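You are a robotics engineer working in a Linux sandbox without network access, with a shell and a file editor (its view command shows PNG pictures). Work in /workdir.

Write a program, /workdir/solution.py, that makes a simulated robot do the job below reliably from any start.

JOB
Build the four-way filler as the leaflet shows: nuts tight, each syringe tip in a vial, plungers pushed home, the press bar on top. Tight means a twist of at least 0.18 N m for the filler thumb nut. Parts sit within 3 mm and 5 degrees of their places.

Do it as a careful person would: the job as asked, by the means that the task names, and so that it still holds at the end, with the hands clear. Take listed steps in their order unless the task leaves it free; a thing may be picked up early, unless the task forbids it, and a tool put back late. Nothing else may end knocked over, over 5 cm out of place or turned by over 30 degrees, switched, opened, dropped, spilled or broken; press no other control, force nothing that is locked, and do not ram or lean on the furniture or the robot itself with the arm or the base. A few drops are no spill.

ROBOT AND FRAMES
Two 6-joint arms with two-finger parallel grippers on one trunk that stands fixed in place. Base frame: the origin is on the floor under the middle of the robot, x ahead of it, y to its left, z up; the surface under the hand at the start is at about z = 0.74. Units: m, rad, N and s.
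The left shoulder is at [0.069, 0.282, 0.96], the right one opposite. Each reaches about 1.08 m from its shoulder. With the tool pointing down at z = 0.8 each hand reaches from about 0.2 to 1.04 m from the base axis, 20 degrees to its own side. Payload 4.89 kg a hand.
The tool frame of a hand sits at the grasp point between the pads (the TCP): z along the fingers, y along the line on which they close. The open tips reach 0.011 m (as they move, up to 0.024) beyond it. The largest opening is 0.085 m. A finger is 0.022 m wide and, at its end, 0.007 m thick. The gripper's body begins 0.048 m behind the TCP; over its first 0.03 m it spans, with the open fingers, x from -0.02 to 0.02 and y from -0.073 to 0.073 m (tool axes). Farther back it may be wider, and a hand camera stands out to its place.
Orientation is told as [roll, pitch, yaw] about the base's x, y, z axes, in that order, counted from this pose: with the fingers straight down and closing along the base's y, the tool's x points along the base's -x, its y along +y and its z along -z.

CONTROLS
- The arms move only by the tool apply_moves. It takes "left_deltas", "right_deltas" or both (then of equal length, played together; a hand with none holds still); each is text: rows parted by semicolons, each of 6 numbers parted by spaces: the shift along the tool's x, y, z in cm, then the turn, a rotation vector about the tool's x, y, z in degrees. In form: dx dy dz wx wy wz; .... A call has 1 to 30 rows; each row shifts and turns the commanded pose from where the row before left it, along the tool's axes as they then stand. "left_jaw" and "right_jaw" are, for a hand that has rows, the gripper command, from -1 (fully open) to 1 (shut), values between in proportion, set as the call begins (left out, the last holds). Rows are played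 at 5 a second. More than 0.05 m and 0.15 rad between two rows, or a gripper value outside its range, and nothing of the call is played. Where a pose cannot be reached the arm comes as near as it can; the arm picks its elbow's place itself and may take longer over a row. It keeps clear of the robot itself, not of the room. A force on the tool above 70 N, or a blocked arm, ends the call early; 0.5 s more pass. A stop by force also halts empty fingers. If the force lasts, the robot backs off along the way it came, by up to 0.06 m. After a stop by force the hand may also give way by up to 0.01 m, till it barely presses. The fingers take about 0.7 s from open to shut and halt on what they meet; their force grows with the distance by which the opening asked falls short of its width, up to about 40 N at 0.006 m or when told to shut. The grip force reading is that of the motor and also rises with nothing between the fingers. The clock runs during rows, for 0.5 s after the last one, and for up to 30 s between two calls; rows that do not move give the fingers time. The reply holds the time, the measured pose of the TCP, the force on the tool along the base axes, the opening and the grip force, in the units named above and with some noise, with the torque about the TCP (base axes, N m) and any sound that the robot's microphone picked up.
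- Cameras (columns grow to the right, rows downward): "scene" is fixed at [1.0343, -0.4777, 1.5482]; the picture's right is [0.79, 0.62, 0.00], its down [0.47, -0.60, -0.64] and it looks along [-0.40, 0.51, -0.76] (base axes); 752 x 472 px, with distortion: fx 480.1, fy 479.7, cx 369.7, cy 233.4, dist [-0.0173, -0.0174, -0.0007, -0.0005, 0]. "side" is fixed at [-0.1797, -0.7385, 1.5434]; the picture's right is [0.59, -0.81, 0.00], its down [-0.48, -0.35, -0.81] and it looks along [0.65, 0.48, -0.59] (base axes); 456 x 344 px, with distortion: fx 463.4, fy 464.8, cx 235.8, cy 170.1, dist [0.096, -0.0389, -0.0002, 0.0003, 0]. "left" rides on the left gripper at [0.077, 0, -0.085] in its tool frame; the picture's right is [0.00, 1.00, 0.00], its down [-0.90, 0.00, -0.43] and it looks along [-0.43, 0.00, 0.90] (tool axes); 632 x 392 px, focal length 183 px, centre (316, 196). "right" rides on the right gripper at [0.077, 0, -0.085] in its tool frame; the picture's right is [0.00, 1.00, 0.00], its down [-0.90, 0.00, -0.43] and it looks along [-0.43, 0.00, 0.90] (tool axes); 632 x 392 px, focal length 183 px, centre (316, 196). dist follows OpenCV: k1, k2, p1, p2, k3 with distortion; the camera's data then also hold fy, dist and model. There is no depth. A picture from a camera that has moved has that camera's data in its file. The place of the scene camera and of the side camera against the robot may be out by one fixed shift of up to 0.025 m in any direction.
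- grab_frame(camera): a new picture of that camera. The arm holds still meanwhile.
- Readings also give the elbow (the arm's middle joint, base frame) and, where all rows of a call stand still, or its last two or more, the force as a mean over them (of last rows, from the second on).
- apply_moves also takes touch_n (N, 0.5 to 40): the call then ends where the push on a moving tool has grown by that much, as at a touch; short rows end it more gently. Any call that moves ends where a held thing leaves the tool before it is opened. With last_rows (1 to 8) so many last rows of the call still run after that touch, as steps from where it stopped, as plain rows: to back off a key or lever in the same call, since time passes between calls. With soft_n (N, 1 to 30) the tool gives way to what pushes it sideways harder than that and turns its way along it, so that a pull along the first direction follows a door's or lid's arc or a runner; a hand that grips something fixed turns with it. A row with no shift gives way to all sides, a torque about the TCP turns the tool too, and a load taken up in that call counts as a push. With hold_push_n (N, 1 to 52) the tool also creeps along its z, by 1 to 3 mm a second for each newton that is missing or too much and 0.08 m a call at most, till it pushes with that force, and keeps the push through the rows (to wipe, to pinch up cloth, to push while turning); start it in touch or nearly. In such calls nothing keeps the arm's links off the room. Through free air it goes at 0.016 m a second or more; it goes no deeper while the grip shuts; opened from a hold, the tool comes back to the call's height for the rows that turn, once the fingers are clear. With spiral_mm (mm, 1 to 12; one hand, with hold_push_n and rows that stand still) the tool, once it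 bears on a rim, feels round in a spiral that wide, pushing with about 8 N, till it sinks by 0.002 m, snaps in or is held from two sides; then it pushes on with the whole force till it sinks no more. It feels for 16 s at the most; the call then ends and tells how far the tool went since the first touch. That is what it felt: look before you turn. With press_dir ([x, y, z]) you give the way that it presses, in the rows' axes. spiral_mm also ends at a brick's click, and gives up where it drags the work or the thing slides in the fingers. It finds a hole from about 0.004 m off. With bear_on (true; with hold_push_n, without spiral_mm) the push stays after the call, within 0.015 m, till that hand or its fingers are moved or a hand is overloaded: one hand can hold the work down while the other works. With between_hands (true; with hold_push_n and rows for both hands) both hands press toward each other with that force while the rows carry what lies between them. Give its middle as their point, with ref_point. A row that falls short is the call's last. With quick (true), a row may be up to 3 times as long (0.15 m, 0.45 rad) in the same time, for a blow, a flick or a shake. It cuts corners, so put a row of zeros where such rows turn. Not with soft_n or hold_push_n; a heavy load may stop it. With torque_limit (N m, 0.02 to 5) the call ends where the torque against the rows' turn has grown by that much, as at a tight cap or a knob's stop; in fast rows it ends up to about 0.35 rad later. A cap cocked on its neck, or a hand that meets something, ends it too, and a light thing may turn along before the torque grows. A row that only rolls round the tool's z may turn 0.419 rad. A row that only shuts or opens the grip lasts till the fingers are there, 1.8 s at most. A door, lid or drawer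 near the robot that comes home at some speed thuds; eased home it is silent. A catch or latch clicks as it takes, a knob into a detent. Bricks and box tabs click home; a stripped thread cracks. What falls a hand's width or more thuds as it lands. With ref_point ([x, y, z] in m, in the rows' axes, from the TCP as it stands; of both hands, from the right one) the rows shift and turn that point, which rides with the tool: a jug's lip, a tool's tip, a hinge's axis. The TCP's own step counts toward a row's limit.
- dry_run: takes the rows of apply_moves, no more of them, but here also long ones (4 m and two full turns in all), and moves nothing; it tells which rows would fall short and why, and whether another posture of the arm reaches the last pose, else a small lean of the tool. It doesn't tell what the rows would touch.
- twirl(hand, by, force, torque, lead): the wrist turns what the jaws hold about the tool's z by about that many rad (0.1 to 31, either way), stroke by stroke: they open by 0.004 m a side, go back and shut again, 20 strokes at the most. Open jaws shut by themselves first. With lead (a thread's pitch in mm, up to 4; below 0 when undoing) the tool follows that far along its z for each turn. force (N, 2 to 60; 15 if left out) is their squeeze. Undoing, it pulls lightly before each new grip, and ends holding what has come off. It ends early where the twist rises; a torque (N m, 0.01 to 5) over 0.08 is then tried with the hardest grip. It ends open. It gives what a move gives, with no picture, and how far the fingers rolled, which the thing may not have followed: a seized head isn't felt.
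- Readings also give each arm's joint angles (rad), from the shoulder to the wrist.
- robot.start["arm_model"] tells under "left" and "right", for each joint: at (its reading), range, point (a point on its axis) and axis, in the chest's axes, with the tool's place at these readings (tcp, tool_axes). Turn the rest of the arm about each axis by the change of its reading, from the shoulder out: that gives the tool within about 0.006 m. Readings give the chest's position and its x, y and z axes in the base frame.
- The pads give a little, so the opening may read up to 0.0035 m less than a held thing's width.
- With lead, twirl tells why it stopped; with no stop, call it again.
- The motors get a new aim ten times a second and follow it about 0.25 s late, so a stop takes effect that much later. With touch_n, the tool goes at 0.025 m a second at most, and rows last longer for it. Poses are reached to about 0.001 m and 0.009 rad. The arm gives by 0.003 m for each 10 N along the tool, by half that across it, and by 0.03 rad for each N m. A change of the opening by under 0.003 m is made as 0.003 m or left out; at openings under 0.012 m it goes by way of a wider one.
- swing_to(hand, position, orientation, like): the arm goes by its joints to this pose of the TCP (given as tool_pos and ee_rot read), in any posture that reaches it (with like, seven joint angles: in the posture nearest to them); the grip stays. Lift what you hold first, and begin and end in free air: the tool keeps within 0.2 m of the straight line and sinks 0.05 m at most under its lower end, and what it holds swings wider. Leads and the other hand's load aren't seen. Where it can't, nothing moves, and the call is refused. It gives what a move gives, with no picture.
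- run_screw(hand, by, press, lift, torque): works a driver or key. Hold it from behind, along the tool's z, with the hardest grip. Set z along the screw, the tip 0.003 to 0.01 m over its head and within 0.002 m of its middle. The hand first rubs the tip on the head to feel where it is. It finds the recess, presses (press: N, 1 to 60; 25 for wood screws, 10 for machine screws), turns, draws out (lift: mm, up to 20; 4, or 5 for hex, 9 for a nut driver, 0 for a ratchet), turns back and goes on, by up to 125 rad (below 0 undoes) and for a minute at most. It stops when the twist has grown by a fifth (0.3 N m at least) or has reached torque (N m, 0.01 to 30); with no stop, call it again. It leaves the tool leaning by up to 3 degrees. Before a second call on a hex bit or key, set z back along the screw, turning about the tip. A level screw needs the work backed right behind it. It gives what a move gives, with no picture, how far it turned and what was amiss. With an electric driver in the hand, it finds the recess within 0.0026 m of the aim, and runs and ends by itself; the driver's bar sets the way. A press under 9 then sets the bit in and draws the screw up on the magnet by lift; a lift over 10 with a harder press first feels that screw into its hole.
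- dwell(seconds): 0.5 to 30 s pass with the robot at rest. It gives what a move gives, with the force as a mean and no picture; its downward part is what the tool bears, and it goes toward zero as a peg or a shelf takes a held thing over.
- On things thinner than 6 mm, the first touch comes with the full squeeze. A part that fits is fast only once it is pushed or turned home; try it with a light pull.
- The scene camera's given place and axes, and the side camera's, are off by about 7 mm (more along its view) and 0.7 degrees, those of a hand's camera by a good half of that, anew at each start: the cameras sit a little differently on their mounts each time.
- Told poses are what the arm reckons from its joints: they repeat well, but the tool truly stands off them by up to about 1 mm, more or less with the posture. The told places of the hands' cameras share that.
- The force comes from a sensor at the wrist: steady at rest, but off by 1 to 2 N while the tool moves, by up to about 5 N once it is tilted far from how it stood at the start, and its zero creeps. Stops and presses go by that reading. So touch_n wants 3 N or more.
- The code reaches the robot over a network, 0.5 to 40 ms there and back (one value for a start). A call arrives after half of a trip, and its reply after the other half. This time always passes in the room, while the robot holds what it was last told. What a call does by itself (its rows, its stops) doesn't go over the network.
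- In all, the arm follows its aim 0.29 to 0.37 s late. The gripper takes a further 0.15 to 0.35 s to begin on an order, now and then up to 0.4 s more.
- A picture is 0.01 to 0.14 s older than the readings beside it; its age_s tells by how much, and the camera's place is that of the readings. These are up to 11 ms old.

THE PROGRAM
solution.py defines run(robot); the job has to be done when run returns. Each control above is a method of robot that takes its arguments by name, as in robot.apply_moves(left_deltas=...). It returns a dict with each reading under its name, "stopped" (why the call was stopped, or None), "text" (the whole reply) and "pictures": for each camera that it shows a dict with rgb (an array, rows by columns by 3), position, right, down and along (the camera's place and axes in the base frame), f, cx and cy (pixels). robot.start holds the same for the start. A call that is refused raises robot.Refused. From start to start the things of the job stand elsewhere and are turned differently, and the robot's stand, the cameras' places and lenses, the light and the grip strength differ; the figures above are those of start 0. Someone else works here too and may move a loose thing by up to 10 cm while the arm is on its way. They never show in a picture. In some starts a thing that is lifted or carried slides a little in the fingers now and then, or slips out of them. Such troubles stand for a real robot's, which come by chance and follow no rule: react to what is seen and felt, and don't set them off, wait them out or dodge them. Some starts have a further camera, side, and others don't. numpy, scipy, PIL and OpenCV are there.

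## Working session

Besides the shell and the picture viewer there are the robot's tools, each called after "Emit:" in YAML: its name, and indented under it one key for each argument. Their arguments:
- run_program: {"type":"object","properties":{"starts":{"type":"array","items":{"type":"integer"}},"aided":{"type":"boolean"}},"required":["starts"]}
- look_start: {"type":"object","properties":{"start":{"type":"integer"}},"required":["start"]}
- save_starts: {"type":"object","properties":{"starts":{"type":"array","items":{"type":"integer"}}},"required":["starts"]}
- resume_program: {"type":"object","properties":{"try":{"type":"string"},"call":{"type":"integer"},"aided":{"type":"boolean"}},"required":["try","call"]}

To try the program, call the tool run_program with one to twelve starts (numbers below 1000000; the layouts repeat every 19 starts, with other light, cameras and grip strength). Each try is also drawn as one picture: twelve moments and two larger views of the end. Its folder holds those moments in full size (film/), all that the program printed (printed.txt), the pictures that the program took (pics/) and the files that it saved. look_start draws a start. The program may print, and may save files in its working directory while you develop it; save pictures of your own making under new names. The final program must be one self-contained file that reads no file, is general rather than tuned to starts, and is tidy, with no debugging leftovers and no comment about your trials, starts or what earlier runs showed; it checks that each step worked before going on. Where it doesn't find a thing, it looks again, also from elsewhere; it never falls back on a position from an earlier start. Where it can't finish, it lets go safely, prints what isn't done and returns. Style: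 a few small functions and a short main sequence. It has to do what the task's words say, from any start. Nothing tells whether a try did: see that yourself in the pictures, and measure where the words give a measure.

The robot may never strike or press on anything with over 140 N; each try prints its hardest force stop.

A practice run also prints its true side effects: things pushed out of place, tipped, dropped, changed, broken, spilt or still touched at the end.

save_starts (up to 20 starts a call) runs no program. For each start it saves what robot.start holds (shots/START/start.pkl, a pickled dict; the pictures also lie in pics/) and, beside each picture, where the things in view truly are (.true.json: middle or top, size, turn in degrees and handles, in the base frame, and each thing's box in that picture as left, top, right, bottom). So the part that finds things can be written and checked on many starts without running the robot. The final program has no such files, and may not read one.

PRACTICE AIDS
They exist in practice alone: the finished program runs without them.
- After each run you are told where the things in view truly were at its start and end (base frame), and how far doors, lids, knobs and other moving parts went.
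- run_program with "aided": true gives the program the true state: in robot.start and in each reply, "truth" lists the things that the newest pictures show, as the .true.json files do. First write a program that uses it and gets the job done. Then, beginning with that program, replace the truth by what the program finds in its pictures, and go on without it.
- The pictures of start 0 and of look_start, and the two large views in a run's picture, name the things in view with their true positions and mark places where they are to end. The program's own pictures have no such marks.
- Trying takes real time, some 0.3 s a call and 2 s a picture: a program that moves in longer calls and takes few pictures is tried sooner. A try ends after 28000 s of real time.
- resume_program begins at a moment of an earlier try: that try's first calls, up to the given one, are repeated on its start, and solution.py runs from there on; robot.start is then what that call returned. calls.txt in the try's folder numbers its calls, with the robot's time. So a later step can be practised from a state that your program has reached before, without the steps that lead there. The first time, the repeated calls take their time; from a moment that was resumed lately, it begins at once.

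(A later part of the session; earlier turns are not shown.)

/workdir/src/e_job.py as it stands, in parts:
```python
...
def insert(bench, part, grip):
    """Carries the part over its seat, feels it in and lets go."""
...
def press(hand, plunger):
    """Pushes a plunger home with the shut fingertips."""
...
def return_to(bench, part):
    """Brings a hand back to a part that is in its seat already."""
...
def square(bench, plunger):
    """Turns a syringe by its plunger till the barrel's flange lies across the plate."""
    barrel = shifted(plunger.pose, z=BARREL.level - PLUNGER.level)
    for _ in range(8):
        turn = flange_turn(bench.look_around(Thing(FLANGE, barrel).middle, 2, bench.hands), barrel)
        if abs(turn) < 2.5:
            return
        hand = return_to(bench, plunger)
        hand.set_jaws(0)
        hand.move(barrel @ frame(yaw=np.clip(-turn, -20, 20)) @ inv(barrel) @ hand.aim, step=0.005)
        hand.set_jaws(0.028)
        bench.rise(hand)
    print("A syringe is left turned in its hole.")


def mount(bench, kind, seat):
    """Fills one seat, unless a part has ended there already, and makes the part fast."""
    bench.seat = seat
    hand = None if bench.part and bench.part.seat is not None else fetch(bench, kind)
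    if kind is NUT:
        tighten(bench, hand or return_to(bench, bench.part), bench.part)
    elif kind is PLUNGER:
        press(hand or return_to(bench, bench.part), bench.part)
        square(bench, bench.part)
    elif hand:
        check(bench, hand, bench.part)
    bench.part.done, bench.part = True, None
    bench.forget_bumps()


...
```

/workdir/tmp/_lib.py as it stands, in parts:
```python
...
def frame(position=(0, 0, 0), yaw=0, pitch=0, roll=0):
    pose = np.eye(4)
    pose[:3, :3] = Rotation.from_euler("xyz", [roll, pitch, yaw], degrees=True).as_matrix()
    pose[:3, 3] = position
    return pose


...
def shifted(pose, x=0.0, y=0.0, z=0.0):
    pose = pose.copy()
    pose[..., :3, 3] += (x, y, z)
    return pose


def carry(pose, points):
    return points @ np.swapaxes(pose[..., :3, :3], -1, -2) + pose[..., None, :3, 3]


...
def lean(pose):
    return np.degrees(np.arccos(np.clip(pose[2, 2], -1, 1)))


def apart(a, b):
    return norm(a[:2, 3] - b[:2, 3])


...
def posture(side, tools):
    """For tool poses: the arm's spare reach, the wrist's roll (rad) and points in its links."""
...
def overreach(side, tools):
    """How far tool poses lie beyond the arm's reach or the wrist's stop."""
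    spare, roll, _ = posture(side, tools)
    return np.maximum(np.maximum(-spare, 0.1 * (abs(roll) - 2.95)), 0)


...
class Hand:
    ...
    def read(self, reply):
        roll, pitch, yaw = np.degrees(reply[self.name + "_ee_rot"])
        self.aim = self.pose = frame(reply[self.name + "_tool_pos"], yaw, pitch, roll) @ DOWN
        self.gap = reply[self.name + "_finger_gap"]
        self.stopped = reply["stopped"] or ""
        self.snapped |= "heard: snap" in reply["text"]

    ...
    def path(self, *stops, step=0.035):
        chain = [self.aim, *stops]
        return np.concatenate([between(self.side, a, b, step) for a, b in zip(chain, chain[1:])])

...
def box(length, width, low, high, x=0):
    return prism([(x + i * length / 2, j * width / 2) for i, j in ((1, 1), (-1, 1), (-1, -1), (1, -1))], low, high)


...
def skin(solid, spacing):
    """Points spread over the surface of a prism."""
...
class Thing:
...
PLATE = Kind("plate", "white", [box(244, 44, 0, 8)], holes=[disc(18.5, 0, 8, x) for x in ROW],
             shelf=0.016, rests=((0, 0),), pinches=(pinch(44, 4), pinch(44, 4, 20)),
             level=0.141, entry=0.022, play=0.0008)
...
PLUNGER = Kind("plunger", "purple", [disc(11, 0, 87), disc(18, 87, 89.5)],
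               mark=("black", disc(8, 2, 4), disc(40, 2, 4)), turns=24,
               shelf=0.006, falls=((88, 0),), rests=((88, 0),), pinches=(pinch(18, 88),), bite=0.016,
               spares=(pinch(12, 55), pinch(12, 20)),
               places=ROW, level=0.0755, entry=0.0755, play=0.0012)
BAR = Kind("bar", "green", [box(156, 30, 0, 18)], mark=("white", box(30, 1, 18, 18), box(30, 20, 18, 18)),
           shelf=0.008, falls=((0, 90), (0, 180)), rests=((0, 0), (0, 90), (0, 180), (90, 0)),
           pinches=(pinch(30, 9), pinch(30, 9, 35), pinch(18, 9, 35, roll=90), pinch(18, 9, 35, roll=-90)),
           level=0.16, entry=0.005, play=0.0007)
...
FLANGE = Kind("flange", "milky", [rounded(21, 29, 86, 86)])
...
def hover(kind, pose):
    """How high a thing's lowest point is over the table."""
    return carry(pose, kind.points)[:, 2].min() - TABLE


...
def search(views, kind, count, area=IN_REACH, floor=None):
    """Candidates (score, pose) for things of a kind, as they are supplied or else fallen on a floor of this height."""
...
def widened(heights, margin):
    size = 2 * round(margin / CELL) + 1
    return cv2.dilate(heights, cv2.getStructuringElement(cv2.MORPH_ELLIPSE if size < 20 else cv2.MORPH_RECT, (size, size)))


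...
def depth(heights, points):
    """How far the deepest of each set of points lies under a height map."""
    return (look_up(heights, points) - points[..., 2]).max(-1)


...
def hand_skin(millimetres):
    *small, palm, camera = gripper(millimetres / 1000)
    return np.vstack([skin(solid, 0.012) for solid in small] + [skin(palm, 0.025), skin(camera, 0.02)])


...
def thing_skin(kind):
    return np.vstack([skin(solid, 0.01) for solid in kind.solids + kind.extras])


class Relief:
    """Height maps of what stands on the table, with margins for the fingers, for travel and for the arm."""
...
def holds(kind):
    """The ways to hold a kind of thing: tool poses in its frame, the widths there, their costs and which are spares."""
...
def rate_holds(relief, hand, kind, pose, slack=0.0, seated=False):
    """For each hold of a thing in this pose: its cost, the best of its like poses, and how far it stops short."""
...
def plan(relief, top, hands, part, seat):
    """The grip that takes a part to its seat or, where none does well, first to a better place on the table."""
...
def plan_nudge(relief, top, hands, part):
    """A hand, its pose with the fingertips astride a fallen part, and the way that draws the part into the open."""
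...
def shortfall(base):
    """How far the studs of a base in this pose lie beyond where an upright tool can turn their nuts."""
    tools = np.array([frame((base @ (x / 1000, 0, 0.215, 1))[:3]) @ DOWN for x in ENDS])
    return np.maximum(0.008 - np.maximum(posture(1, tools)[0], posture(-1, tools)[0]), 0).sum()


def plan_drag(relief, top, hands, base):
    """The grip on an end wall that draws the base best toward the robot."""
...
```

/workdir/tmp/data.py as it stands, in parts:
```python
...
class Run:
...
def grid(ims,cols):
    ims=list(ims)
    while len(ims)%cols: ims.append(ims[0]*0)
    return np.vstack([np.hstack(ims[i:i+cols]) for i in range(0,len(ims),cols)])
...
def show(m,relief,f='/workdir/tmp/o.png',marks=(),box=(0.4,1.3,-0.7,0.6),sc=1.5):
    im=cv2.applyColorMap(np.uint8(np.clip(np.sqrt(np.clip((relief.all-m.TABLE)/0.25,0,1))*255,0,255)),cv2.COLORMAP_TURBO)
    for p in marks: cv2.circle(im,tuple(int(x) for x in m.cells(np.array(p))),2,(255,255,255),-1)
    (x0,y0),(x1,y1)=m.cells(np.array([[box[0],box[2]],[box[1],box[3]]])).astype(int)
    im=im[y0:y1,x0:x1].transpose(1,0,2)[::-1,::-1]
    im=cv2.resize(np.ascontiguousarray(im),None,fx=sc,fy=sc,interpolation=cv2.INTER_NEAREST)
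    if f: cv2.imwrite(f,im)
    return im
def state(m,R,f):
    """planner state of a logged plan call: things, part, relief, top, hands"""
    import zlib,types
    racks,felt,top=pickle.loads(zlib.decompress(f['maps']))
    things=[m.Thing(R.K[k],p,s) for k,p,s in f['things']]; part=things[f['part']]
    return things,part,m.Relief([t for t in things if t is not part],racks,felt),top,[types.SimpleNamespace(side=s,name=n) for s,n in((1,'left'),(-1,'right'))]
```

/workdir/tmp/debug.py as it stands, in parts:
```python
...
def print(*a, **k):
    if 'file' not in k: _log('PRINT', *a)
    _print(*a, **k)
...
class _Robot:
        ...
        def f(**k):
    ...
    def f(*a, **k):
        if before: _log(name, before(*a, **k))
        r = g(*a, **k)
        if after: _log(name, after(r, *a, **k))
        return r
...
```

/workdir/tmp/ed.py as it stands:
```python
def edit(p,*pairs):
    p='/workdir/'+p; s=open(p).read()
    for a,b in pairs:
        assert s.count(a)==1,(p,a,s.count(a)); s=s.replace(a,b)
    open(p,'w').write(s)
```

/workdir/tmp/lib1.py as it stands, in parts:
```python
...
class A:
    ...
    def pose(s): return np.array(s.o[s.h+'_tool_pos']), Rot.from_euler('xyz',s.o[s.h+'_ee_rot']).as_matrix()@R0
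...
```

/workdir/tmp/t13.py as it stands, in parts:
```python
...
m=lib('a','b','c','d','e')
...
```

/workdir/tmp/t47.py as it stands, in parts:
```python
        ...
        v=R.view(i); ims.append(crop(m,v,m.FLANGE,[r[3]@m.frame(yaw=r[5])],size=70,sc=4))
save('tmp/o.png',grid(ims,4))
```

```bash
cd /workdir && python3 - <<'E'
import sys; sys.path.insert(0,'tmp')
from ed import edit
edit('src/e_job.py',
 ('''Thing(FLANGE, barrel).middle, 2, bench.hands), barrel)
        if abs(turn) < 2.5:''','''Thing(FLANGE, barrel).middle, 4, bench.hands), barrel)
        if abs(turn) < 2.2:'''),
 ('''    bench.seat = seat
    hand = None if''','''    bench.seat = seat
    if kind is BAR and all(hover(BAR, thing.pose) < PLATE.level for thing in bench.things if thing.kind is BAR):
        for plunger in [thing for thing in bench.mounted if thing.kind is PLUNGER]:
            square(bench, plunger)
    hand = None if'''),
 ('''        press(hand or return_to(bench, bench.part), bench.part)
        square(bench, bench.part)
''','''        press(hand or return_to(bench, bench.part), bench.part)
'''))
E
sed -n '/^def square/,$p' src/e_job.py; ./build.sh debug; cat > tmp/t49.py <<'E'
# nut lying close beside the built frame: does the planner get it?
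from t13 import *
for s in (0,6,8,12,13,16):
    R=Run(m,f'runs/028_start{s}'); f=[f for f in R.F if f['who']=='plan' and f['kind']=='nut' and f['ok']][-1]
    things,part,relief,top,H=state(m,R,f); base=[t for t in things if t.kind is m.BASE][0]; res=[]
    for x,y in ((0,62),(0,-62),(60,74),(-60,-74),(105,63),(-105,-63),(145,0),(-145,0)):
        part.pose=base.pose@m.frame((x/1000,y/1000,0))
        if m.depth(relief.all,m.carry(part.pose,m.thing_skin(m.NUT)))>0.0005: res.append('-'); continue
        g=m.plan(relief,top,H,part,f['seat'])
        res.append(('N' if m.plan_nudge(relief,top,H,part) else 'X') if g is None else f"{'S' if g.seated else 'r'}{180-m.lean(g.start@g.tool):.0f}")
    print(s,*res,flush=True)
E
python3 tmp/t49.py
```

```text
def square(bench, plunger):
    """Turns a syringe by its plunger till the barrel's flange lies across the plate."""
    barrel = shifted(plunger.pose, z=BARREL.level - PLUNGER.level)
    for _ in range(8):
        turn = flange_turn(bench.look_around(Thing(FLANGE, barrel).middle, 4, bench.hands), barrel)
        if abs(turn) < 2.2:
            return
        hand = return_to(bench, plunger)
        hand.set_jaws(0)
        hand.move(barrel @ frame(yaw=np.clip(-turn, -20, 20)) @ inv(barrel) @ hand.aim, step=0.005)
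        hand.set_jaws(0.028)
        bench.rise(hand)
    print("A syringe is left turned in its hole.")


def mount(bench, kind, seat):
    """Fills one seat, unless a part has ended there already, and makes the part fast."""
    bench.seat = seat
    if kind is BAR and all(hover(BAR, thing.pose) < PLATE.level for thing in bench.things if thing.kind is BAR):
        for plunger in [thing for thing in bench.mounted if thing.kind is PLUNGER]:
            square(bench, plunger)
    hand = None if bench.part and bench.part.seat is not None else fetch(bench, kind)
    if kind is NUT:
        tighten(bench, hand or return_to(bench, bench.part), bench.part)
    elif kind is PLUNGER:
        press(hand or return_to(bench, bench.part), bench.part)
    elif hand:
        check(bench, hand, bench.part)
    bench.part.done, bench.part = True, None
    bench.forget_bumps()


def run(robot):
    bench = Bench(robot)
    setbacks = 0
    while bench.vacant() and setbacks < 10:
        try:
            bench.survey()
            for kind, seat in bench.vacant():
                drag_base(bench)
                mount(bench, kind, seat)
                setbacks = 0
        except Setback as setback:
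            print("Setback:", setback)
            setbacks += 1
            let_go(bench)
    for hand in bench.hands:
        with suppress(Setback):
            bench.go(hand, hand.home)
    if bench.vacant():
        print("Not mounted:", ", ".join(kind.name for kind, _ in bench.vacant()))
1555 lines
0 r15 - S0 S0 r15 r15 N r15
6 r15 r15 S0 r15 X r15 X r15
8 - - X S0 X r15 r15 r15
12 - X S0 N r15 N X r15
13 - r15 S0 S0 r15 r15 X -
16 r15 X S0 S0 r15 r15 X r15
```

```bash
cd /workdir && cat > tmp/t50.py <<'E'
from t13 import *
IM=[]
for s,x,y in ((6,105,63),(6,145,0),(8,60,74),(8,105,63),(12,0,-62),(12,145,0),(13,145,0),(16,0,-62),(16,145,0)):
    R=Run(m,f'runs/028_start{s}'); f=[f for f in R.F if f['who']=='plan' and f['kind']=='nut' and f['ok']][-1]
    things,part,relief,top,H=state(m,R,f); base=[t for t in things if t.kind is m.BASE][0]
    part.pose=base.pose@m.frame((x/1000,y/1000,0)); tools,widths,own,spare=m.holds(m.NUT)
    T=(np.array([part.pose@m.frame(yaw=15*k) for k in range(24)])[:,None]@tools).reshape(-1,4,4)
    T=T[T[:,2,2]<-.47]; out=[]
    pts=m.carry(T,m.hand_skin(38)); free=m.depth(relief.hard,pts)<-.001
    for h in H:
        r=(m.overreach(h.side,T)+m.overreach(h.side,m.shifted(T,z=.04))==0); lk=m.depth(relief.links,m.posture(h.side,m.shifted(T,z=.04))[2])+.04<0
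        out.append((r.sum(),(r&free).sum(),(r&free&lk).sum(),np.isfinite(m.rate_holds(relief,h,m.NUT,part.pose)[0]).sum()))
    print(s,x,y,part.pose[:2,3].round(2),'free',free.sum(),np.array(out).tolist())
    im=show(m,relief,None,marks=[part.pose[:2,3]],box=(.4,1.15,-.5,.5),sc=1); cv2.putText(im,f'{s} {x} {y}',(5,20),0,.6,(255,255,255)); IM.append(im)
cv2.imwrite('tmp/o.png',grid(IM,3))
E
python3 tmp/t50.py
```

```text
6 105 63 [0.83 0.14] free 0 [[1105, 0, 0, 0], [422, 0, 0, 0]]
6 145 0 [0.9  0.13] free 0 [[842, 0, 0, 0], [226, 0, 0, 0]]
8 60 74 [ 0.95 -0.09] free 17 [[150, 0, 0, 0], [479, 0, 0, 0]]
8 105 63 [ 0.95 -0.13] free 0 [[92, 0, 0, 0], [519, 0, 0, 0]]
12 0 -62 [ 0.91 -0.05] free 16 [[376, 0, 0, 0], [546, 0, 0, 0]]
12 145 0 [0.86 0.1 ] free 0 [[922, 0, 0, 0], [464, 0, 0, 0]]
13 145 0 [ 0.92 -0.25] free 0 [[0, 0, 0, 0], [862, 0, 0, 0]]
16 0 -62 [0.82 0.01] free 13 [[930, 0, 0, 0], [880, 0, 0, 0]]
16 145 0 [0.77 0.16] free 0 [[1212, 0, 0, 0], [560, 0, 0, 0]]
```

View /workdir/tmp/o.png

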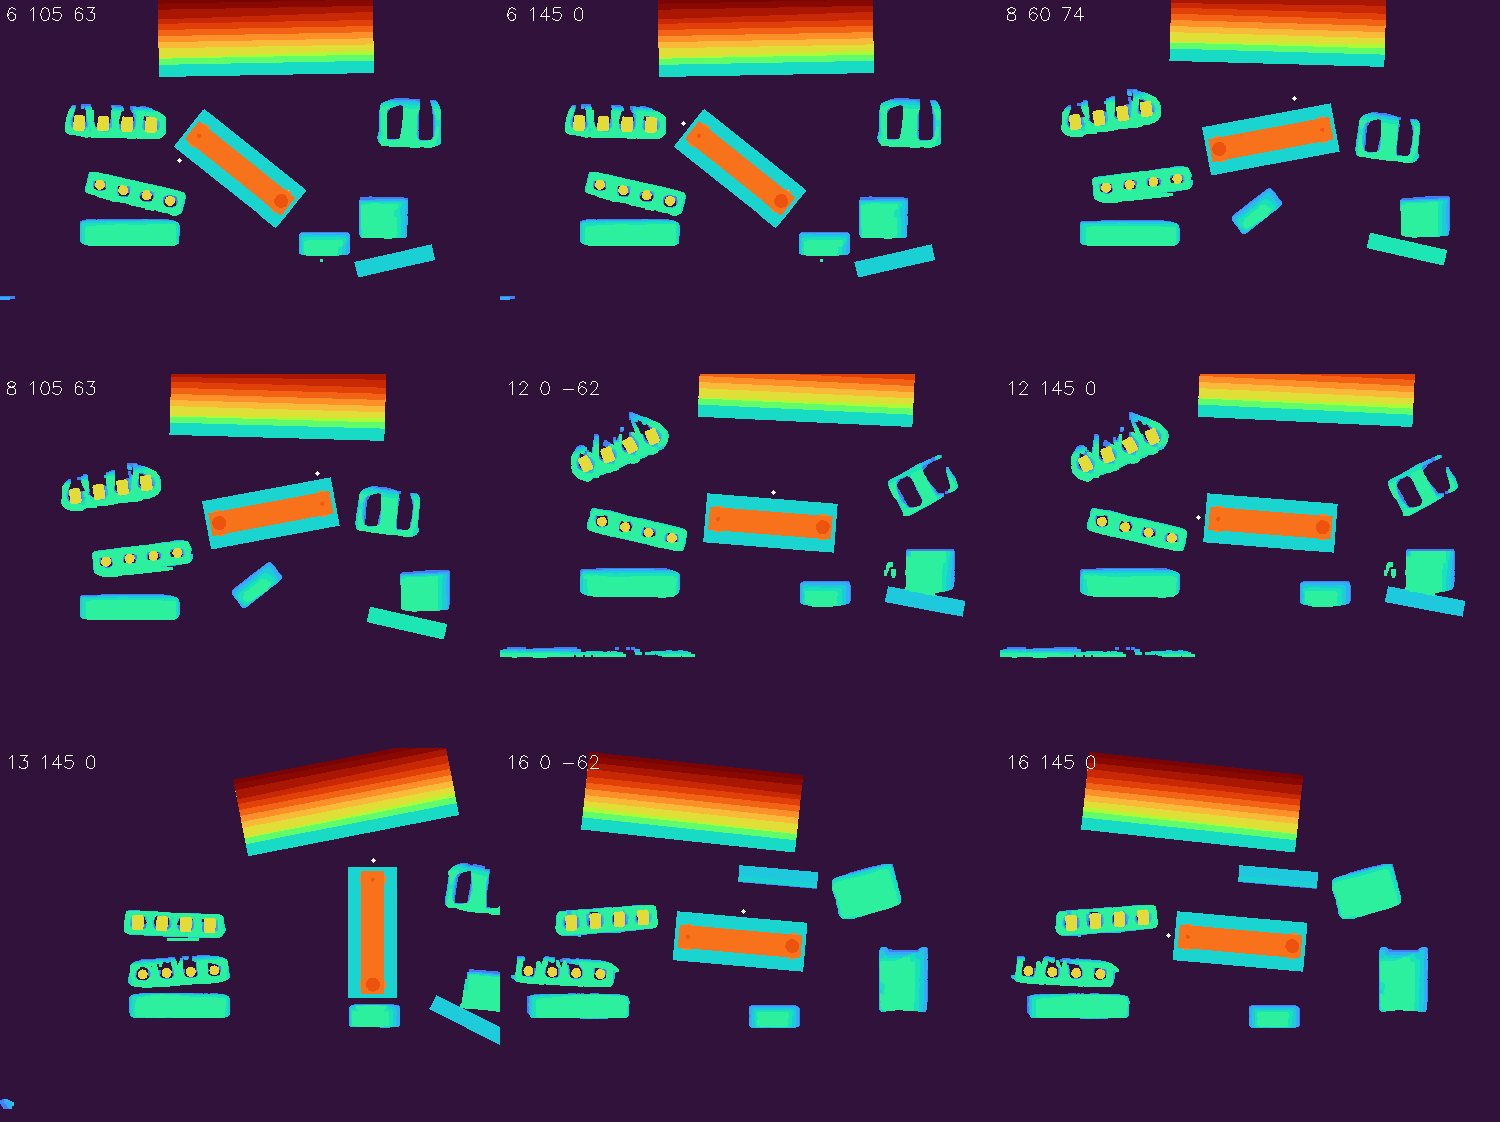

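```bash
cd /workdir && cat > tmp/t51.py <<'E'
# shift the base at random; is every later part still fetchable once the frame stands?
from t13 import *
import zlib,types,time
rng=np.random.default_rng(int(sys.argv[1])); seen={}
for d in sorted(glob.glob('runs/03[0156]_start*')+glob.glob('runs/034_start*')):
    n=int(d.split('start')[1]); L=open(d+'/log.txt').read()
    if 'base is not where' not in L and 'found plate' in L: seen.setdefault(n%19,d)
for n,d in sorted(seen.items())[int(sys.argv[1])%2::2]:
    R=Run(m,d); f=[f for f in R.F if f['who']=='plan'][0]
    things,part,_,top,H=state(m,R,f); racks,felt,top=pickle.loads(zlib.decompress(f['maps']))
    base=[t for t in things if t.kind is m.BASE][0]; p0=base.pose; rest=[t for t in things if t is not base]
    r0=m.Relief(rest,racks,felt); taken=m.widened(np.where(top,r0.all,2).astype(np.float32),.008); out=[]
    for k in range(4):
        for _ in range(400):
            a=rng.random()*6.283; r=rng.uniform(.04,.1); p=m.shifted(p0,r*np.cos(a),r*np.sin(a))@m.frame(yaw=rng.normal(0,5))
            if m.depth(taken,m.carry(p,m.skin(m.box(260,96,2,2),.005)))<0: break
        else: out.append('-'); continue
        o=''
        for _ in range(6):
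            if m.shortfall(p)<.003: break
            g=m.plan_drag(r0,top,H,p)
            if g is None: o+=f'!{m.shortfall(p)*1000:.0f}'; break
            p=g.goal; o+='d'
        base.pose=p; now=list(things)
        for K in m.PARTS:
            for x in K.places:
                seat=p@m.frame((x/1000,0,K.level)); loose=sorted((t for t in now if t.kind is K and t.seat is None),key=lambda t:m.apart(t.pose,seat))
                if not loose: continue
                t=loose[0]; now.remove(t)
                if K in (m.NUT,m.BAR) or x in (K.places[0],K.places[-1]):
                    rel=m.Relief(now,racks,felt)
                    if m.plan(rel,top,H,t,seat) is None:
                        ok=any(np.isfinite(m.rate_holds(rel,h,K,t.pose)[0]).any() for h in H)
                        o+=f'[{K.name} {"seat" if ok else "nudge" if m.plan_nudge(rel,top,H,t) else "X"}]'
                now.append(m.Thing(K,seat,seat))
        out.append(o or '.')
    print(n,*out,flush=True)
E
(timeout 560 python3 tmp/t51.py 0 > tmp/a0.txt 2>&1 &) ; timeout 560 python3 tmp/t51.py 1 > tmp/a1.txt 2>&1; sleep 5; cat tmp/a0.txt tmp/a1.txt
```

```text
0 . . . .
2 . . . [nut X]
4 d d d .
6 d d . d
8 d . dddddd[nut seat] .
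10 d . . .
12 d!20[nut seat] . dd dd
14 . . . .
1 . d d .
3 . . . .
5 d d d dd
7 . . . .
9 . . . .
11 . . . .
13 d . . .
15 . . . .
17 . . d .
```

Emit:
run_program:
  starts: [73,63,62,67,58,71]
  aided: true

```text
start 73: the program ran to its end; ended at 2051 s after 672 calls; force stops 0; side effects: none; picture: runs/041_start73/film.png
truly, at the start (base frame, m): filler base middle [0.76, 0.019, 0.751], turned -95.0 degrees; filler upright middle [0.851, -0.204, 0.824], turned -75.0 degrees; filler upright middle [0.867, -0.265, 0.824], turned -75.0 degrees; syringe plate middle [0.722, -0.307, 0.76], turned -91.0 degrees; glass vial middle [0.588, 0.2, 0.773], turned -172.0 degrees; syringe barrel middle [0.798, 0.356, 0.789], turned -86.0 degrees; glass vial middle [0.888, 0.514, 0.773], turned 3.0 degrees; syringe barrel middle [0.801, 0.308, 0.789], turned -86.0 degrees; glass vial middle [0.585, 0.135, 0.773], turned 141.0 degrees; syringe barrel middle [0.805, 0.26, 0.789], turned -86.0 degrees; glass vial middle [0.529, -0.056, 0.773], turned -48.0 degrees; syringe barrel middle [0.809, 0.212, 0.789], turned -86.0 degrees; press bar middle [0.889, -0.057, 0.749], turned 85.0 degrees; filler thumb nut middle [0.65, 0.029, 0.748], turned -16.0 degrees; filler thumb nut middle [0.86, 0.069, 0.748], turned -93.0 degrees; filler plunger middle [0.702, 0.442, 0.791], turned -93.0 degrees
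truly, at the end (base frame, m): filler base middle [0.76, 0.019, 0.751], turned -95.0 degrees; filler upright middle [0.751, -0.086, 0.824], turned -96.0 degrees; filler upright middle [0.771, 0.123, 0.824], turned -96.0 degrees; syringe plate middle [0.76, 0.018, 0.885], turned -95.0 degrees; glass vial middle [0.763, 0.039, 0.779], turned -47.0 degrees; syringe barrel middle [0.765, 0.078, 0.848], turned -97.0 degrees; glass vial middle [0.767, 0.078, 0.779], turned 158.0 degrees; syringe barrel middle [0.761, 0.038, 0.848], turned -96.0 degrees; glass vial middle [0.759, -0.001, 0.779], turned -65.0 degrees; syringe barrel middle [0.758, -0.002, 0.848], turned -96.0 degrees; glass vial middle [0.754, -0.041, 0.779], turned 170.0 degrees; syringe barrel middle [0.754, -0.041, 0.848], turned -95.0 degrees; press bar middle [0.76, 0.018, 0.909], turned 84.0 degrees; filler thumb nut middle [0.751, -0.086, 0.897], turned 32.0 degrees; filler thumb nut middle [0.771, 0.123, 0.897], turned 124.0 degrees; filler plunger middle [0.765, 0.078, 0.86], turned -4.0 degrees
Setback: the upright slipped out of the fingers
Setback: the plate slipped out of the fingers
Setback: the bar slipped out of the fingers

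start 63: the program ran to its end; ended at 1413 s after 453 calls; force stops 0; side effects: none; picture: runs/041_start63/film.png
truly, at the start (base frame, m): filler base middle [0.831, -0.002, 0.751], turned -147.0 degrees; filler upright middle [0.899, -0.289, 0.824], turned -92.0 degrees; filler upright middle [0.898, -0.353, 0.824], turned -92.0 degrees; syringe plate middle [0.775, -0.268, 0.76], turned -90.0 degrees; glass vial middle [0.652, 0.083, 0.773], turned 156.0 degrees; syringe barrel middle [0.901, 0.341, 0.789], turned -92.0 degrees; glass vial middle [0.574, 0.047, 0.773], turned -81.0 degrees; syringe barrel middle [0.899, 0.293, 0.789], turned -92.0 degrees; glass vial middle [0.846, 0.313, 0.773], turned 48.0 degrees; syringe barrel middle [0.898, 0.245, 0.789], turned -92.0 degrees; glass vial middle [0.837, 0.427, 0.773], turned 119.0 degrees; syringe barrel middle [0.897, 0.197, 0.789], turned -92.0 degrees; press bar middle [0.625, -0.291, 0.749], turned 103.0 degrees; filler thumb nut middle [0.611, -0.147, 0.748], turned -99.0 degrees; filler thumb nut middle [0.653, 0.023, 0.748], turned 20.0 degrees; filler plunger middle [0.777, 0.299, 0.791], turned -103.0 degrees
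truly, at the end (base frame, m): filler base middle [0.81, 0.021, 0.751], turned -130.0 degrees; filler upright middle [0.742, -0.06, 0.824], turned 50.0 degrees; filler upright middle [0.877, 0.102, 0.824], turned 50.0 degrees; syringe plate middle [0.809, 0.021, 0.885], turned -129.0 degrees; glass vial middle [0.771, -0.025, 0.779], turned 3.0 degrees; syringe barrel middle [0.847, 0.067, 0.848], turned -129.0 degrees; glass vial middle [0.796, 0.006, 0.779], turned -104.0 degrees; syringe barrel middle [0.822, 0.037, 0.848], turned -129.0 degrees; glass vial middle [0.823, 0.036, 0.779], turned 93.0 degrees; syringe barrel middle [0.797, 0.006, 0.848], turned 51.0 degrees; glass vial middle [0.848, 0.067, 0.779], turned 158.0 degrees; syringe barrel middle [0.772, -0.025, 0.848], turned -129.0 degrees; press bar middle [0.81, 0.021, 0.909], turned 51.0 degrees; filler thumb nut middle [0.877, 0.102, 0.897], turned -52.0 degrees; filler thumb nut middle [0.742, -0.06, 0.897], turned -152.0 degrees; filler plunger middle [0.847, 0.067, 0.86], turned 140.0 degrees

start 62: the program ran to its end; ended at 1611 s after 536 calls; force stops 0; side effects: none; picture: runs/041_start62/film.png
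truly, at the start (base frame, m): filler base middle [0.819, -0.082, 0.751], turned -24.0 degrees; filler upright middle [0.932, -0.323, 0.824], turned -83.0 degrees; filler upright middle [0.94, -0.386, 0.824], turned -83.0 degrees; syringe plate middle [0.801, -0.461, 0.76], turned -81.0 degrees; glass vial middle [0.673, 0.097, 0.773], turned 117.0 degrees; syringe barrel middle [0.912, 0.256, 0.789], turned -74.0 degrees; glass vial middle [0.823, 0.263, 0.773], turned 109.0 degrees; syringe barrel middle [0.925, 0.21, 0.789], turned -74.0 degrees; glass vial middle [0.664, 0.043, 0.773], turned 130.0 degrees; syringe barrel middle [0.938, 0.164, 0.789], turned -74.0 degrees; glass vial middle [1.041, 0.121, 0.773], turned -140.0 degrees; syringe barrel middle [0.951, 0.118, 0.789], turned -74.0 degrees; press bar middle [0.677, -0.551, 0.752], turned -106.0 degrees; filler thumb nut middle [0.83, -0.214, 0.748], turned 168.0 degrees; filler thumb nut middle [1.024, -0.394, 0.748], turned -165.0 degrees; filler plunger middle [0.824, 0.205, 0.791], turned -86.0 degrees
truly, at the end (base frame, m): filler base middle [0.788, -0.072, 0.751], turned -26.0 degrees; filler upright middle [0.694, -0.027, 0.824], turned -26.0 degrees; filler upright middle [0.882, -0.118, 0.824], turned -26.0 degrees; syringe plate middle [0.789, -0.072, 0.885], turned 154.0 degrees; glass vial middle [0.77, -0.063, 0.779], turned 89.0 degrees; syringe barrel middle [0.843, -0.097, 0.848], turned -26.0 degrees; glass vial middle [0.842, -0.099, 0.779], turned 163.0 degrees; syringe barrel middle [0.807, -0.081, 0.848], turned -25.0 degrees; glass vial middle [0.734, -0.047, 0.779], turned 150.0 degrees; syringe barrel middle [0.77, -0.063, 0.848], turned -26.0 degrees; glass vial middle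 [0.806, -0.081, 0.779], turned 136.0 degrees; syringe barrel middle [0.734, -0.047, 0.848], turned -26.0 degrees; press bar middle [0.788, -0.072, 0.909], turned 154.0 degrees; filler thumb nut middle [0.694, -0.027, 0.897], turned 102.0 degrees; filler thumb nut middle [0.882, -0.118, 0.897], turned 10.0 degrees; filler plunger middle [0.843, -0.097, 0.86], turned 155.0 degrees

start 67: the program ran to its end; ended at 3875 s after 1257 calls; force stops 0; side effects: none; picture: runs/041_start67/film.png
truly, at the start (base frame, m): filler base middle [0.833, -0.071, 0.751], turned -60.0 degrees; filler upright middle [0.915, -0.264, 0.824], turned -95.0 degrees; filler upright middle [0.909, -0.328, 0.824], turned -95.0 degrees; syringe plate middle [0.792, -0.393, 0.76], turned -92.0 degrees; glass vial middle [0.689, -0.056, 0.773], turned -131.0 degrees; syringe barrel middle [0.892, 0.295, 0.789], turned -92.0 degrees; glass vial middle [1.029, 0.161, 0.773], turned -19.0 degrees; syringe barrel middle [0.891, 0.247, 0.789], turned -92.0 degrees; glass vial middle [0.741, 0.378, 0.773], turned 54.0 degrees; syringe barrel middle [0.889, 0.2, 0.789], turned -92.0 degrees; glass vial middle [0.617, 0.049, 0.773], turned 133.0 degrees; syringe barrel middle [0.887, 0.152, 0.789], turned -92.0 degrees; press bar middle [0.71, -0.439, 0.765], turned 95.0 degrees; filler thumb nut middle [0.647, -0.224, 0.748], turned 13.0 degrees; filler thumb nut middle [0.583, -0.317, 0.748], turned 48.0 degrees; filler plunger middle [0.786, 0.3, 0.791], turned -82.0 degrees
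truly, at the end (base frame, m): filler base middle [0.833, -0.071, 0.751], turned -60.0 degrees; filler upright middle [0.963, -0.173, 0.746], turned -100.0 degrees; filler upright middle [0.885, -0.162, 0.824], turned -60.0 degrees; syringe plate middle [0.792, -0.393, 0.76], turned -92.0 degrees; glass vial middle [0.864, -0.123, 0.779], turned 80.0 degrees; syringe barrel middle [0.892, 0.295, 0.789], turned -92.0 degrees; glass vial middle [0.823, -0.054, 0.779], turned -58.0 degrees; syringe barrel middle [0.891, 0.247, 0.789], turned -92.0 degrees; glass vial middle [0.803, -0.019, 0.779], turned 69.0 degrees; syringe barrel middle [0.889, 0.2, 0.789], turned -92.0 degrees; glass vial middle [0.843, -0.089, 0.779], turned 118.0 degrees; syringe barrel middle [0.887, 0.152, 0.789], turned -92.0 degrees; press bar middle [0.71, -0.439, 0.765], turned 95.0 degrees; filler thumb nut middle [0.647, -0.224, 0.748], turned 13.0 degrees; filler thumb nut middle [0.583, -0.317, 0.748], turned 48.0 degrees; filler plunger middle [0.786, 0.3, 0.791], turned -82.0 degrees
Setback: the upright did not stay in its seat
Setback: the fingers did not close on the upright
Setback: the fingers did not close on the upright
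Setback: no upright is within reach
Setback: no upright is within reach
Setback: no upright is within reach
Setback: no upright is within reach
Setback: no upright is within reach
Setback: no upright is within reach
Setback: no upright is within reach
Setback: no upright is within reach
Setback: no upright is within reach
Setback: no upright is within reach
Not mounted: upright, plate, nut, nut, barrel, barrel, barrel, barrel, plunger, plunger, plunger, plunger, bar

start 58: the program ran to its end; ended at 1580 s after 492 calls; force stops 0; side effects: none; picture: runs/041_start58/film.png
truly, at the start (base frame, m): filler base middle [0.859, -0.097, 0.751], turned 92.0 degrees; filler upright middle [0.88, -0.338, 0.824], turned -90.0 degrees; filler upright middle [0.88, -0.402, 0.824], turned -90.0 degrees; syringe plate middle [0.768, -0.41, 0.76], turned -90.0 degrees; glass vial middle [0.917, 0.313, 0.773], turned 113.0 degrees; syringe barrel middle [0.88, 0.262, 0.789], turned -90.0 degrees; glass vial middle [0.949, 0.127, 0.773], turned -73.0 degrees; syringe barrel middle [0.88, 0.214, 0.789], turned -90.0 degrees; glass vial middle [0.649, -0.062, 0.773], turned 86.0 degrees; syringe barrel middle [0.88, 0.166, 0.789], turned -90.0 degrees; glass vial middle [0.879, 0.065, 0.773], turned -67.0 degrees; syringe barrel middle [0.88, 0.118, 0.789], turned -90.0 degrees; press bar middle [0.641, -0.453, 0.749], turned 84.0 degrees; filler thumb nut middle [0.716, 0.018, 0.748], turned -23.0 degrees; filler thumb nut middle [0.657, 0.018, 0.748], turned 52.0 degrees; filler plunger middle [0.78, 0.262, 0.791], turned -90.0 degrees
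truly, at the end (base frame, m): filler base middle [0.845, -0.09, 0.751], turned 100.0 degrees; filler upright middle [0.865, -0.194, 0.824], turned -80.0 degrees; filler upright middle [0.826, 0.013, 0.824], turned -80.0 degrees; syringe plate middle [0.845, -0.091, 0.885], turned 101.0 degrees; glass vial middle [0.834, -0.031, 0.779], turned -73.0 degrees; syringe barrel middle [0.834, -0.031, 0.848], turned -77.0 degrees; glass vial middle [0.841, -0.07, 0.779], turned -125.0 degrees; syringe barrel middle [0.841, -0.071, 0.848], turned -79.0 degrees; glass vial middle [0.848, -0.109, 0.779], turned -54.0 degrees; syringe barrel middle [0.85, -0.11, 0.848], turned -78.0 degrees; glass vial middle [0.856, -0.149, 0.779], turned -42.0 degrees; syringe barrel middle [0.857, -0.149, 0.848], turned -79.0 degrees; press bar middle [0.845, -0.089, 0.909], turned -79.0 degrees; filler thumb nut middle [0.865, -0.194, 0.897], turned 104.0 degrees; filler thumb nut middle [0.826, 0.013, 0.897], turned -116.0 degrees; filler plunger middle [0.834, -0.031, 0.86], turned -14.0 degrees

start 71: the program ran to its end; ended at 1585 s after 488 calls; force stops 0; side effects: none; picture: runs/041_start71/film.png
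truly, at the start (base frame, m): filler base middle [0.701, -0.189, 0.751], turned -93.0 degrees; filler upright middle [0.772, -0.415, 0.824], turned -74.0 degrees; filler upright middle [0.789, -0.476, 0.824], turned -74.0 degrees; syringe plate middle [0.654, -0.517, 0.76], turned -102.0 degrees; glass vial middle [0.674, 0.297, 0.773], turned 3.0 degrees; syringe barrel middle [0.799, 0.256, 0.789], turned -91.0 degrees; glass vial middle [0.787, -0.032, 0.773], turned -61.0 degrees; syringe barrel middle [0.798, 0.208, 0.789], turned -91.0 degrees; glass vial middle [0.499, 0.0, 0.773], turned 25.0 degrees; syringe barrel middle [0.797, 0.16, 0.789], turned -91.0 degrees; glass vial middle [0.505, -0.061, 0.773], turned 41.0 degrees; syringe barrel middle [0.796, 0.112, 0.789], turned -91.0 degrees; press bar middle [0.527, -0.524, 0.749], turned 82.0 degrees; filler thumb nut middle [0.559, -0.007, 0.748], turned -127.0 degrees; filler thumb nut middle [0.818, -0.225, 0.748], turned -24.0 degrees; filler plunger middle [0.664, 0.171, 0.791], turned -97.0 degrees
truly, at the end (base frame, m): filler base middle [0.701, -0.189, 0.751], turned -93.0 degrees; filler upright middle [0.696, -0.294, 0.824], turned -93.0 degrees; filler upright middle [0.706, -0.084, 0.824], turned -93.0 degrees; syringe plate middle [0.701, -0.188, 0.885], turned -92.0 degrees; glass vial middle [0.703, -0.129, 0.779], turned 168.0 degrees; syringe barrel middle [0.703, -0.128, 0.848], turned -91.0 degrees; glass vial middle [0.698, -0.25, 0.779], turned 172.0 degrees; syringe barrel middle [0.701, -0.168, 0.848], turned 87.0 degrees; glass vial middle [0.701, -0.169, 0.779], turned 77.0 degrees; syringe barrel middle [0.7, -0.208, 0.848], turned 87.0 degrees; glass vial middle [0.7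, -0.209, 0.779], turned 59.0 degrees; syringe barrel middle [0.699, -0.248, 0.848], turned -92.0 degrees; press bar middle [0.701, -0.188, 0.909], turned 88.0 degrees; filler thumb nut middle [0.706, -0.084, 0.897], turned -11.0 degrees; filler thumb nut middle [0.696, -0.294, 0.897], turned -11.0 degrees; filler plunger middle [0.703, -0.128, 0.86], turned 37.0 degrees
```

```bash
cd /workdir && cp -r src tmp/src_041; awk '/======== upright/{p=1} p' runs/041_start67/log.txt | grep -v "find_leaflet\|found [pbnv]" | cut -c1-175 | head -64; grep -h "flange_turn" runs/041_*/log.txt | awk '{printf "%s/%s ", $4, $NF}'
```

```text
 159   433 mount ======== upright -105
 159   433 plan right w12 tilt 0/0 seated True short 0 from[ 915.9 -264.1  740. ] lean 0 to[ 886.3 -161.7  746. ]
 163   453   fit pick upright v52 sup 1.00 pl 0.86 moved[ 3.2 -0.2  0. ] err[ 4.2 -0.2 -5.5] tilt 0.0/0 yaw -0.2
 166   460 pick gap 12.1 off[ 0.7  0.  -0.4]
 168   463   fit see_load upright v53 sup 0.75 pl 0.87 moved[-0.1  0.   0. ] err[ 1.8  1.5 -5.7] tilt 0.1/0 yaw -0.3
 168   463   fit track_base base v53 sup 0.92 pl 0.66 moved[-0.1 -0.7 -0. ] err[ 0.9 -0.3 -0. ] tilt 0.0/0 yaw -0.1
 171   473   peck 1 0.2 ..
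 171   473   in at [0. 0. 0.]
 172   474 release 17.1! F[0.5, 0.0, 0.4] M[-0.01, 0.06, 0.0]
 175   477   fit in_seat upright v54 sup 0.11 pl -0.01 moved[-11.9 -14.3  -1.3] err[-88.6 -56.4  45.2] tilt 0.0/103 yaw -18.4
 175   477 in_seat False
 182   499   fit in_seat upright v57 sup 0.03 pl -0.01 moved[-3.  -3.1 -1.1] err[-79.8 -45.1  45.4] tilt 0.0/103 yaw -21.0
 182   499 in_seat False
 182   499 PRINT Setback: the upright did not stay in its seat
 192   526   fit in_seat upright v60 sup 0.08 pl 0.01 moved[ 2.5  0.1 -9.7] err[-74.2 -42.   36.8] tilt 0.0/103 yaw -21.7
 192   526 in_seat False
 231   598   fit find upright v77 sup 0.05 pl -0.03 moved[ 0.3  0.1 -0. ] err[-76.4 -41.9  46.5] tilt 0.0/103 yaw -20.6
 231   598   found upright 1.75[,957.7,-128.9,780.1]L77 1.53[,909.3,-327.9,813.5]L0 0.95[,945.,-151.5,783.2]L104 
 231   598 mount ======== upright -105
 238   642   fit examine upright v81 sup 0.88 pl 0.53 moved[-0.5  0.4  0.4] err[-11.9 -17.4   5.1] tilt 76.7/103 yaw 0.0
 238   642   fit examine upright v81 sup 0.25 pl 0.13 moved[1.  0.3 1.2] err[-14.  -17.4 -11.8] tilt 90.0/103 yaw 1.8
 238   642   found upright 1.41[,957.2,-128.5,780.5]L77 err[-11.9 -17.4   5.1] tilt 76.7/103 yaw 0.0
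 238   642 plan right w12 tilt 34/45 seated True short 0 from[994.4 -74.4 765. ] lean 77 to[ 886.3 -162.   746. ]
 241   658   fit pick upright v82 sup 1.00 pl 0.74 moved[-0.1 -0.4 -0. ] err[-11.9 -17.8   5.1] tilt 76.7/103 yaw -0.0
 245   666 PRINT Setback: the fingers did not close on the upright
 293   759   fit find upright v89 sup 0.12 pl 0.23 moved[ 5.5  3.6 -9.4] err[-10.  -19.5  17.5] tilt 72.0/90 yaw -22.2
 293   759   fit find upright v89 sup 0.13 pl 0.28 moved[ 6.7  1.4 -1.9] err[ -5.2 -21.5  -8.6] tilt 90.0/90 yaw -16.3
 293   759   found upright 1.86[,966.7,-125.9,756.2]L90 1.52[,909.2,-327.9,813.5]L0 
 293   759 mount ======== upright -105
 300   801   fit examine upright v104 sup 0.99 pl 0.85 moved[-0.2 -0.2  0.7] err[-0.3 -0.2 -0.1] tilt 90.0/90 yaw -0.5
 300   801   fit examine upright v104 sup 0.55 pl 0.60 moved[-0.9  0.1 -3.6] err[-1.2 -0.  -3.7] tilt 90.0/90 yaw 29.8
 300   801   found upright 1.84[,966.5,-126.1,756.9]L90 err[-0.3 -0.2 -0.1] tilt 90.0/90 yaw -0.5
 300   801 plan None
 300   801 plan_nudge right at[ 962.1 -164.3  800.2] tilt 20 way[-52. -30.   0.]
 312   848   fit examine upright v108 sup 0.10 pl 0.10 moved[ 4.  -0.2  0.2] err[-31.7   9.8  -7.3] tilt 108.1/90 yaw 42.8
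 312   848   fit examine upright v108 sup 0.15 pl 0.01 moved[ 1.1 -1.8 -7.1] err[-23.9   9.9  10. ] tilt 90.0/90 yaw 86.7
 312   848   found upright 1.01[,945.9,-165.5,753.5]L90 0.74[,948.9,-173.3,769.6]L90 err[-2.8  0.7 -7.5] tilt 89.9/90 yaw -0.1
 312   848 plan None
 312   848 plan_nudge right at[ 946.7 -163.5  794.6] tilt 20 way[-58.  -15.5   0. ]
 323   889   fit examine upright v111 sup 0.07 pl 0.06 moved[-3.3  0.7  0.5] err[-70.7 -10.9  -2.8] tilt 88.7/90 yaw -22.1
 323   889   fit examine upright v111 sup 0.03 pl 0.02 moved[-5.1  3.5 -0.4] err[-74.9  -8.   -5. ] tilt 90.0/90 yaw 4.4
 323   889   found upright 0.61[,938.9,-175.5,788.9]L90 err[-24.4 -26.2  31.9] tilt 90.0/90 yaw 0.0
 323   889 plan right w12 tilt 30/60 seated False short 0 from[ 952.9 -109.5  788.9] lean 90 to[ 778. -636.  740.]
 326   905   fit pick upright v113 sup 0.50 pl 0.43 moved[ 1.1 -4.  -0. ] err[-23.4 -30.2  31.9] tilt 90.0/90 yaw -0.1
 330   913 PRINT Setback: the fingers did not close on the upright
 378  1006   fit find upright v133 sup 0.46 pl 0.40 moved[ 9.7  8.4 -9.6] err[-16.8 -21.   26.9] tilt 92.2/88 yaw -43.2
 378  1006   fit find upright v133 sup 0.32 pl 0.36 moved[-4.2  2.3  0.5] err[-20.9 -18.8  30.4] tilt 90.0/88 yaw -44.8
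 378  1006   found upright 1.65[,963.7,-171.8,750.,]L87 1.45[,909.3,-327.9,813.5]L0 0.92[,952.1,-171.3,776.,]L88 
 378  1006 mount ======== upright -105
 385  1049   fit examine upright v135 sup 0.88 pl 0.71 moved[-0.5  0.3  0.2] err[-0.4  0.4  0.7] tilt 87.4/88 yaw -10.7
 385  1049   fit examine upright v135 sup 0.56 pl 0.68 moved[0.1 0.5 2.7] err[-0.2  0.9 -0.2] tilt 90.0/88 yaw 42.9
 385  1049   found upright 1.61[,963.2,-171.5,750.2]L87 0.60[,914.9,-207.1,749.,]L90 err[-0.4  0.4  0.7] tilt 87.4/88 yaw -11.2
 385  1049 plan None
 385  1049 plan_nudge right at[ 958.1 -209.6  787.5] tilt 20 way[-58.  -15.5   0. ]
 396  1096   fit examine upright v138 sup 0.08 pl -0.02 moved[-3.7 -2.2  0.9] err[-62.6 -17.3   4.9] tilt 91.3/90 yaw 46.3
 396  1096   fit examine upright v138 sup 0.07 pl -0.04 moved[-0.3 -0.1 -0.7] err[-62.9 -17.3   6. ] tilt 90.0/90 yaw -6.6
 396  1096   found upright 1.59[,963.5,-171.4,745.8]L90 0.71[1010.4,-134.,,745.4]L90 err[-0.2  0.5 -0.2] tilt 90.0/90 yaw -66.7
 396  1096 plan None
 396  1096 plan_nudge right at[ 958.8 -209.6  778.2] tilt 20 way[-58.  -15.5   0. ]
 407  1143   fit examine upright v141 sup 0.08 pl -0.02 moved[-3.3 -2.1  5.3] err[-61.7 -17.1   4.9] tilt 91.5/90 yaw -20.0
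 407  1143   fit examine upright v141 sup 0.07 pl -0.01 moved[-0.5 -0.1 -0.5] err[-62.3 -17.2   6.4] tilt 90.0/90 yaw -13.7
 407  1143   found upright 1.67[,963.4,-171.9,746.1]L90 err[-0.3 -0.   0.1] tilt 90.0/90 yaw -50.3
 407  1143 plan None
 407  1143 plan_nudge right at[ 958.7 -210.1  778.5] tilt 20 way[-58.  -15.5   0. ]
1.8/-1.9 -0.6/0.1 -6.2/5.1 0.1/-0.9 -0.8/0.1 5.6/-4.8 -0.4/0.2 -0.8/0.2 1.0/-0.8 0.1/0.2 -2.0/-0.3 1.4/-0.3 0.2/-0.3 0.1/-0.3 -0.8/0.8 -0.7/-0.2 -2.7/1.8 0.2/-1.2 -1.0/0.8 3.5/-2.4 -2.0/1.6 0.5/-0.4 -0.3/0.6 0.1/0.6 -1.6/1.6 1.1/-0.4 -1.0/0.6 -0.2/0.6 
```

```bash
cd /workdir && grep -n "found upright\|PRINT" runs/041_start67/log.txt | head -5 | cut -c1-200; echo; echo "standing picks at table height:"; grep -H "plan .* w\(12\|50\|29\|21\|18\) .*from\[.* 740\. *\] lean 0" runs/03[0-6]_*/log.txt runs/041_*/log.txt | grep -v "w18" | cut -c1-140; echo; python3 - <<'E'
import glob,re,collections,numpy as np
S=collections.defaultdict(list)
for f in glob.glob('runs/03[0-6]_*/log.txt')+glob.glob('runs/041_*/log.txt'):
    kind=None; seated=False; short=0
    for l in open(f):
        g=re.search(r'======== (\w+)',l)
        if g: kind=g[1]
        g=re.search(r'plan \w+ .*seated (\w+) short (\d+)',l)
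        if g: short=int(g[2])
        if 'in at' in l: seated=True; continue
        g=re.search(r'release (-?[\d.]+)(!?) F',l)
        if g and seated: S[kind].append((float(g[1])-(0 if short else 7),short,f[5:-8],l[:4].strip()))
        seated=False
for k,v in S.items():
    for name,w in (('full',[x for x in v if not x[1]]),('short',[x for x in v if x[1]])):
        if w: a=np.array([x[0] for x in w]); print(k,name,len(a),np.percentile(a,[0,5,50,95,100]).round(1),[(round(x[0],1),x[2],x[3]) for x in w if x[0]>3.5][:8])
E
```

```text
8:  39    71   found upright 1.42[,916.7,-264.,,813.5]L0 1.33[,911.,-328.,,813.5]L0 
21:  64   158   found upright 1.21[,909.4,-328.1,813.5]L0 
22:  64   158   found upright 1.21[,909.4,-328.1,813.5]L0 1.18[,915.9,-264.1,807.5]L0 
92: 182   499 PRINT Setback: the upright did not stay in its seat
102: 231   598   found upright 1.75[,957.7,-128.9,780.1]L77 1.53[,909.3,-327.9,813.5]L0 0.95[,945.,-151.5,783.2]L104 

standing picks at table height:
runs/031_start3/log.txt: 664  1505 plan right w12 tilt 0/0 seated True short 0 from[ 660.7 -256.6  740. ] lean 0 to[ 648.6 -222.7  746. ]
runs/035_start11/log.txt: 299   738 plan right w12 tilt 0/0 seated True short 0 from[ 814.2 -107.4  740. ] lean 0 to[762.2  76.6 746. ]
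runs/035_start2/log.txt: 375   976 plan right w12 tilt 0/0 seated True short 0 from[ 781.1 -623.2  740. ] lean 0 to[744.7  45.  746. ]
runs/035_start6/log.txt: 298   743 plan right w12 tilt 0/0 seated True short 0 from[ 867.7 -243.5  740. ] lean 0 to[745.6 -63.4 746. ]
runs/036_start14/log.txt: 225   541 plan right w12 tilt 0/0 seated True short 0 from[ 770.3 -414.7  740. ] lean 0 to[ 695.9 -294.   746. ]
runs/036_start14/log.txt: 396  1016 plan right w12 tilt 0/0 seated True short 0 from[ 774.3 -634.1  740. ] lean 0 to[ 696.4 -294.2  746. ]
runs/036_start9/log.txt: 211   520 plan left w12 tilt 0/0 seated True short 0 from[591.1   3.8 740. ] lean 0 to[647.8  71.2 746. ]
runs/041_start67/log.txt: 159   433 plan right w12 tilt 0/0 seated True short 0 from[ 915.9 -264.1  740. ] lean 0 to[ 886.3 -161.7  746. ]

vial full 174 [-2.6 -0.3  0.1 11.8 12.1] [(11.9, '036_start12', '119'), (11.7, '030_start30', '154'), (11.4, '030_start21', '119'), (10.9, '035_start12', '256'), (11.6, '035_start12', '270'), (11.4, '034_start39', '101'), (10.5, '035_start6', '213'), (11.4, '036_start9', '101')]
vial short 1 [11.2 11.2 11.2 11.2 11.2] [(11.2, '031_start8', '444')]
upright full 91 [-6.9 -0.4  0.   2.2 10.1] [(4.1, '030_start21', '176'), (9.7, '036_start14', '236'), (6.8, '041_start73', '219'), (10.1, '041_start67', '172')]
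plate full 42 [-0.5 -0.4  0.1  0.5  0.7] []
nut full 80 [-1.  -0.6  0.   1.1  4.7] [(4.7, '036_start14', '466')]
barrel short 162 [-1.5 -1.2 -0.5  0.4  4.6] [(4.6, '035_start11', '1484')]
plunger short 145 [-1.9 -0.9  0.2  0.9 66.9] [(64.6, '034_start50', '476'), (66.3, '035_start17', '1331'), (63.7, '030_start34', '372'), (66.9, '035_start1', '1007')]
bar full 37 [-0.9 -0.4  0.3  1.1  1.3] []
```

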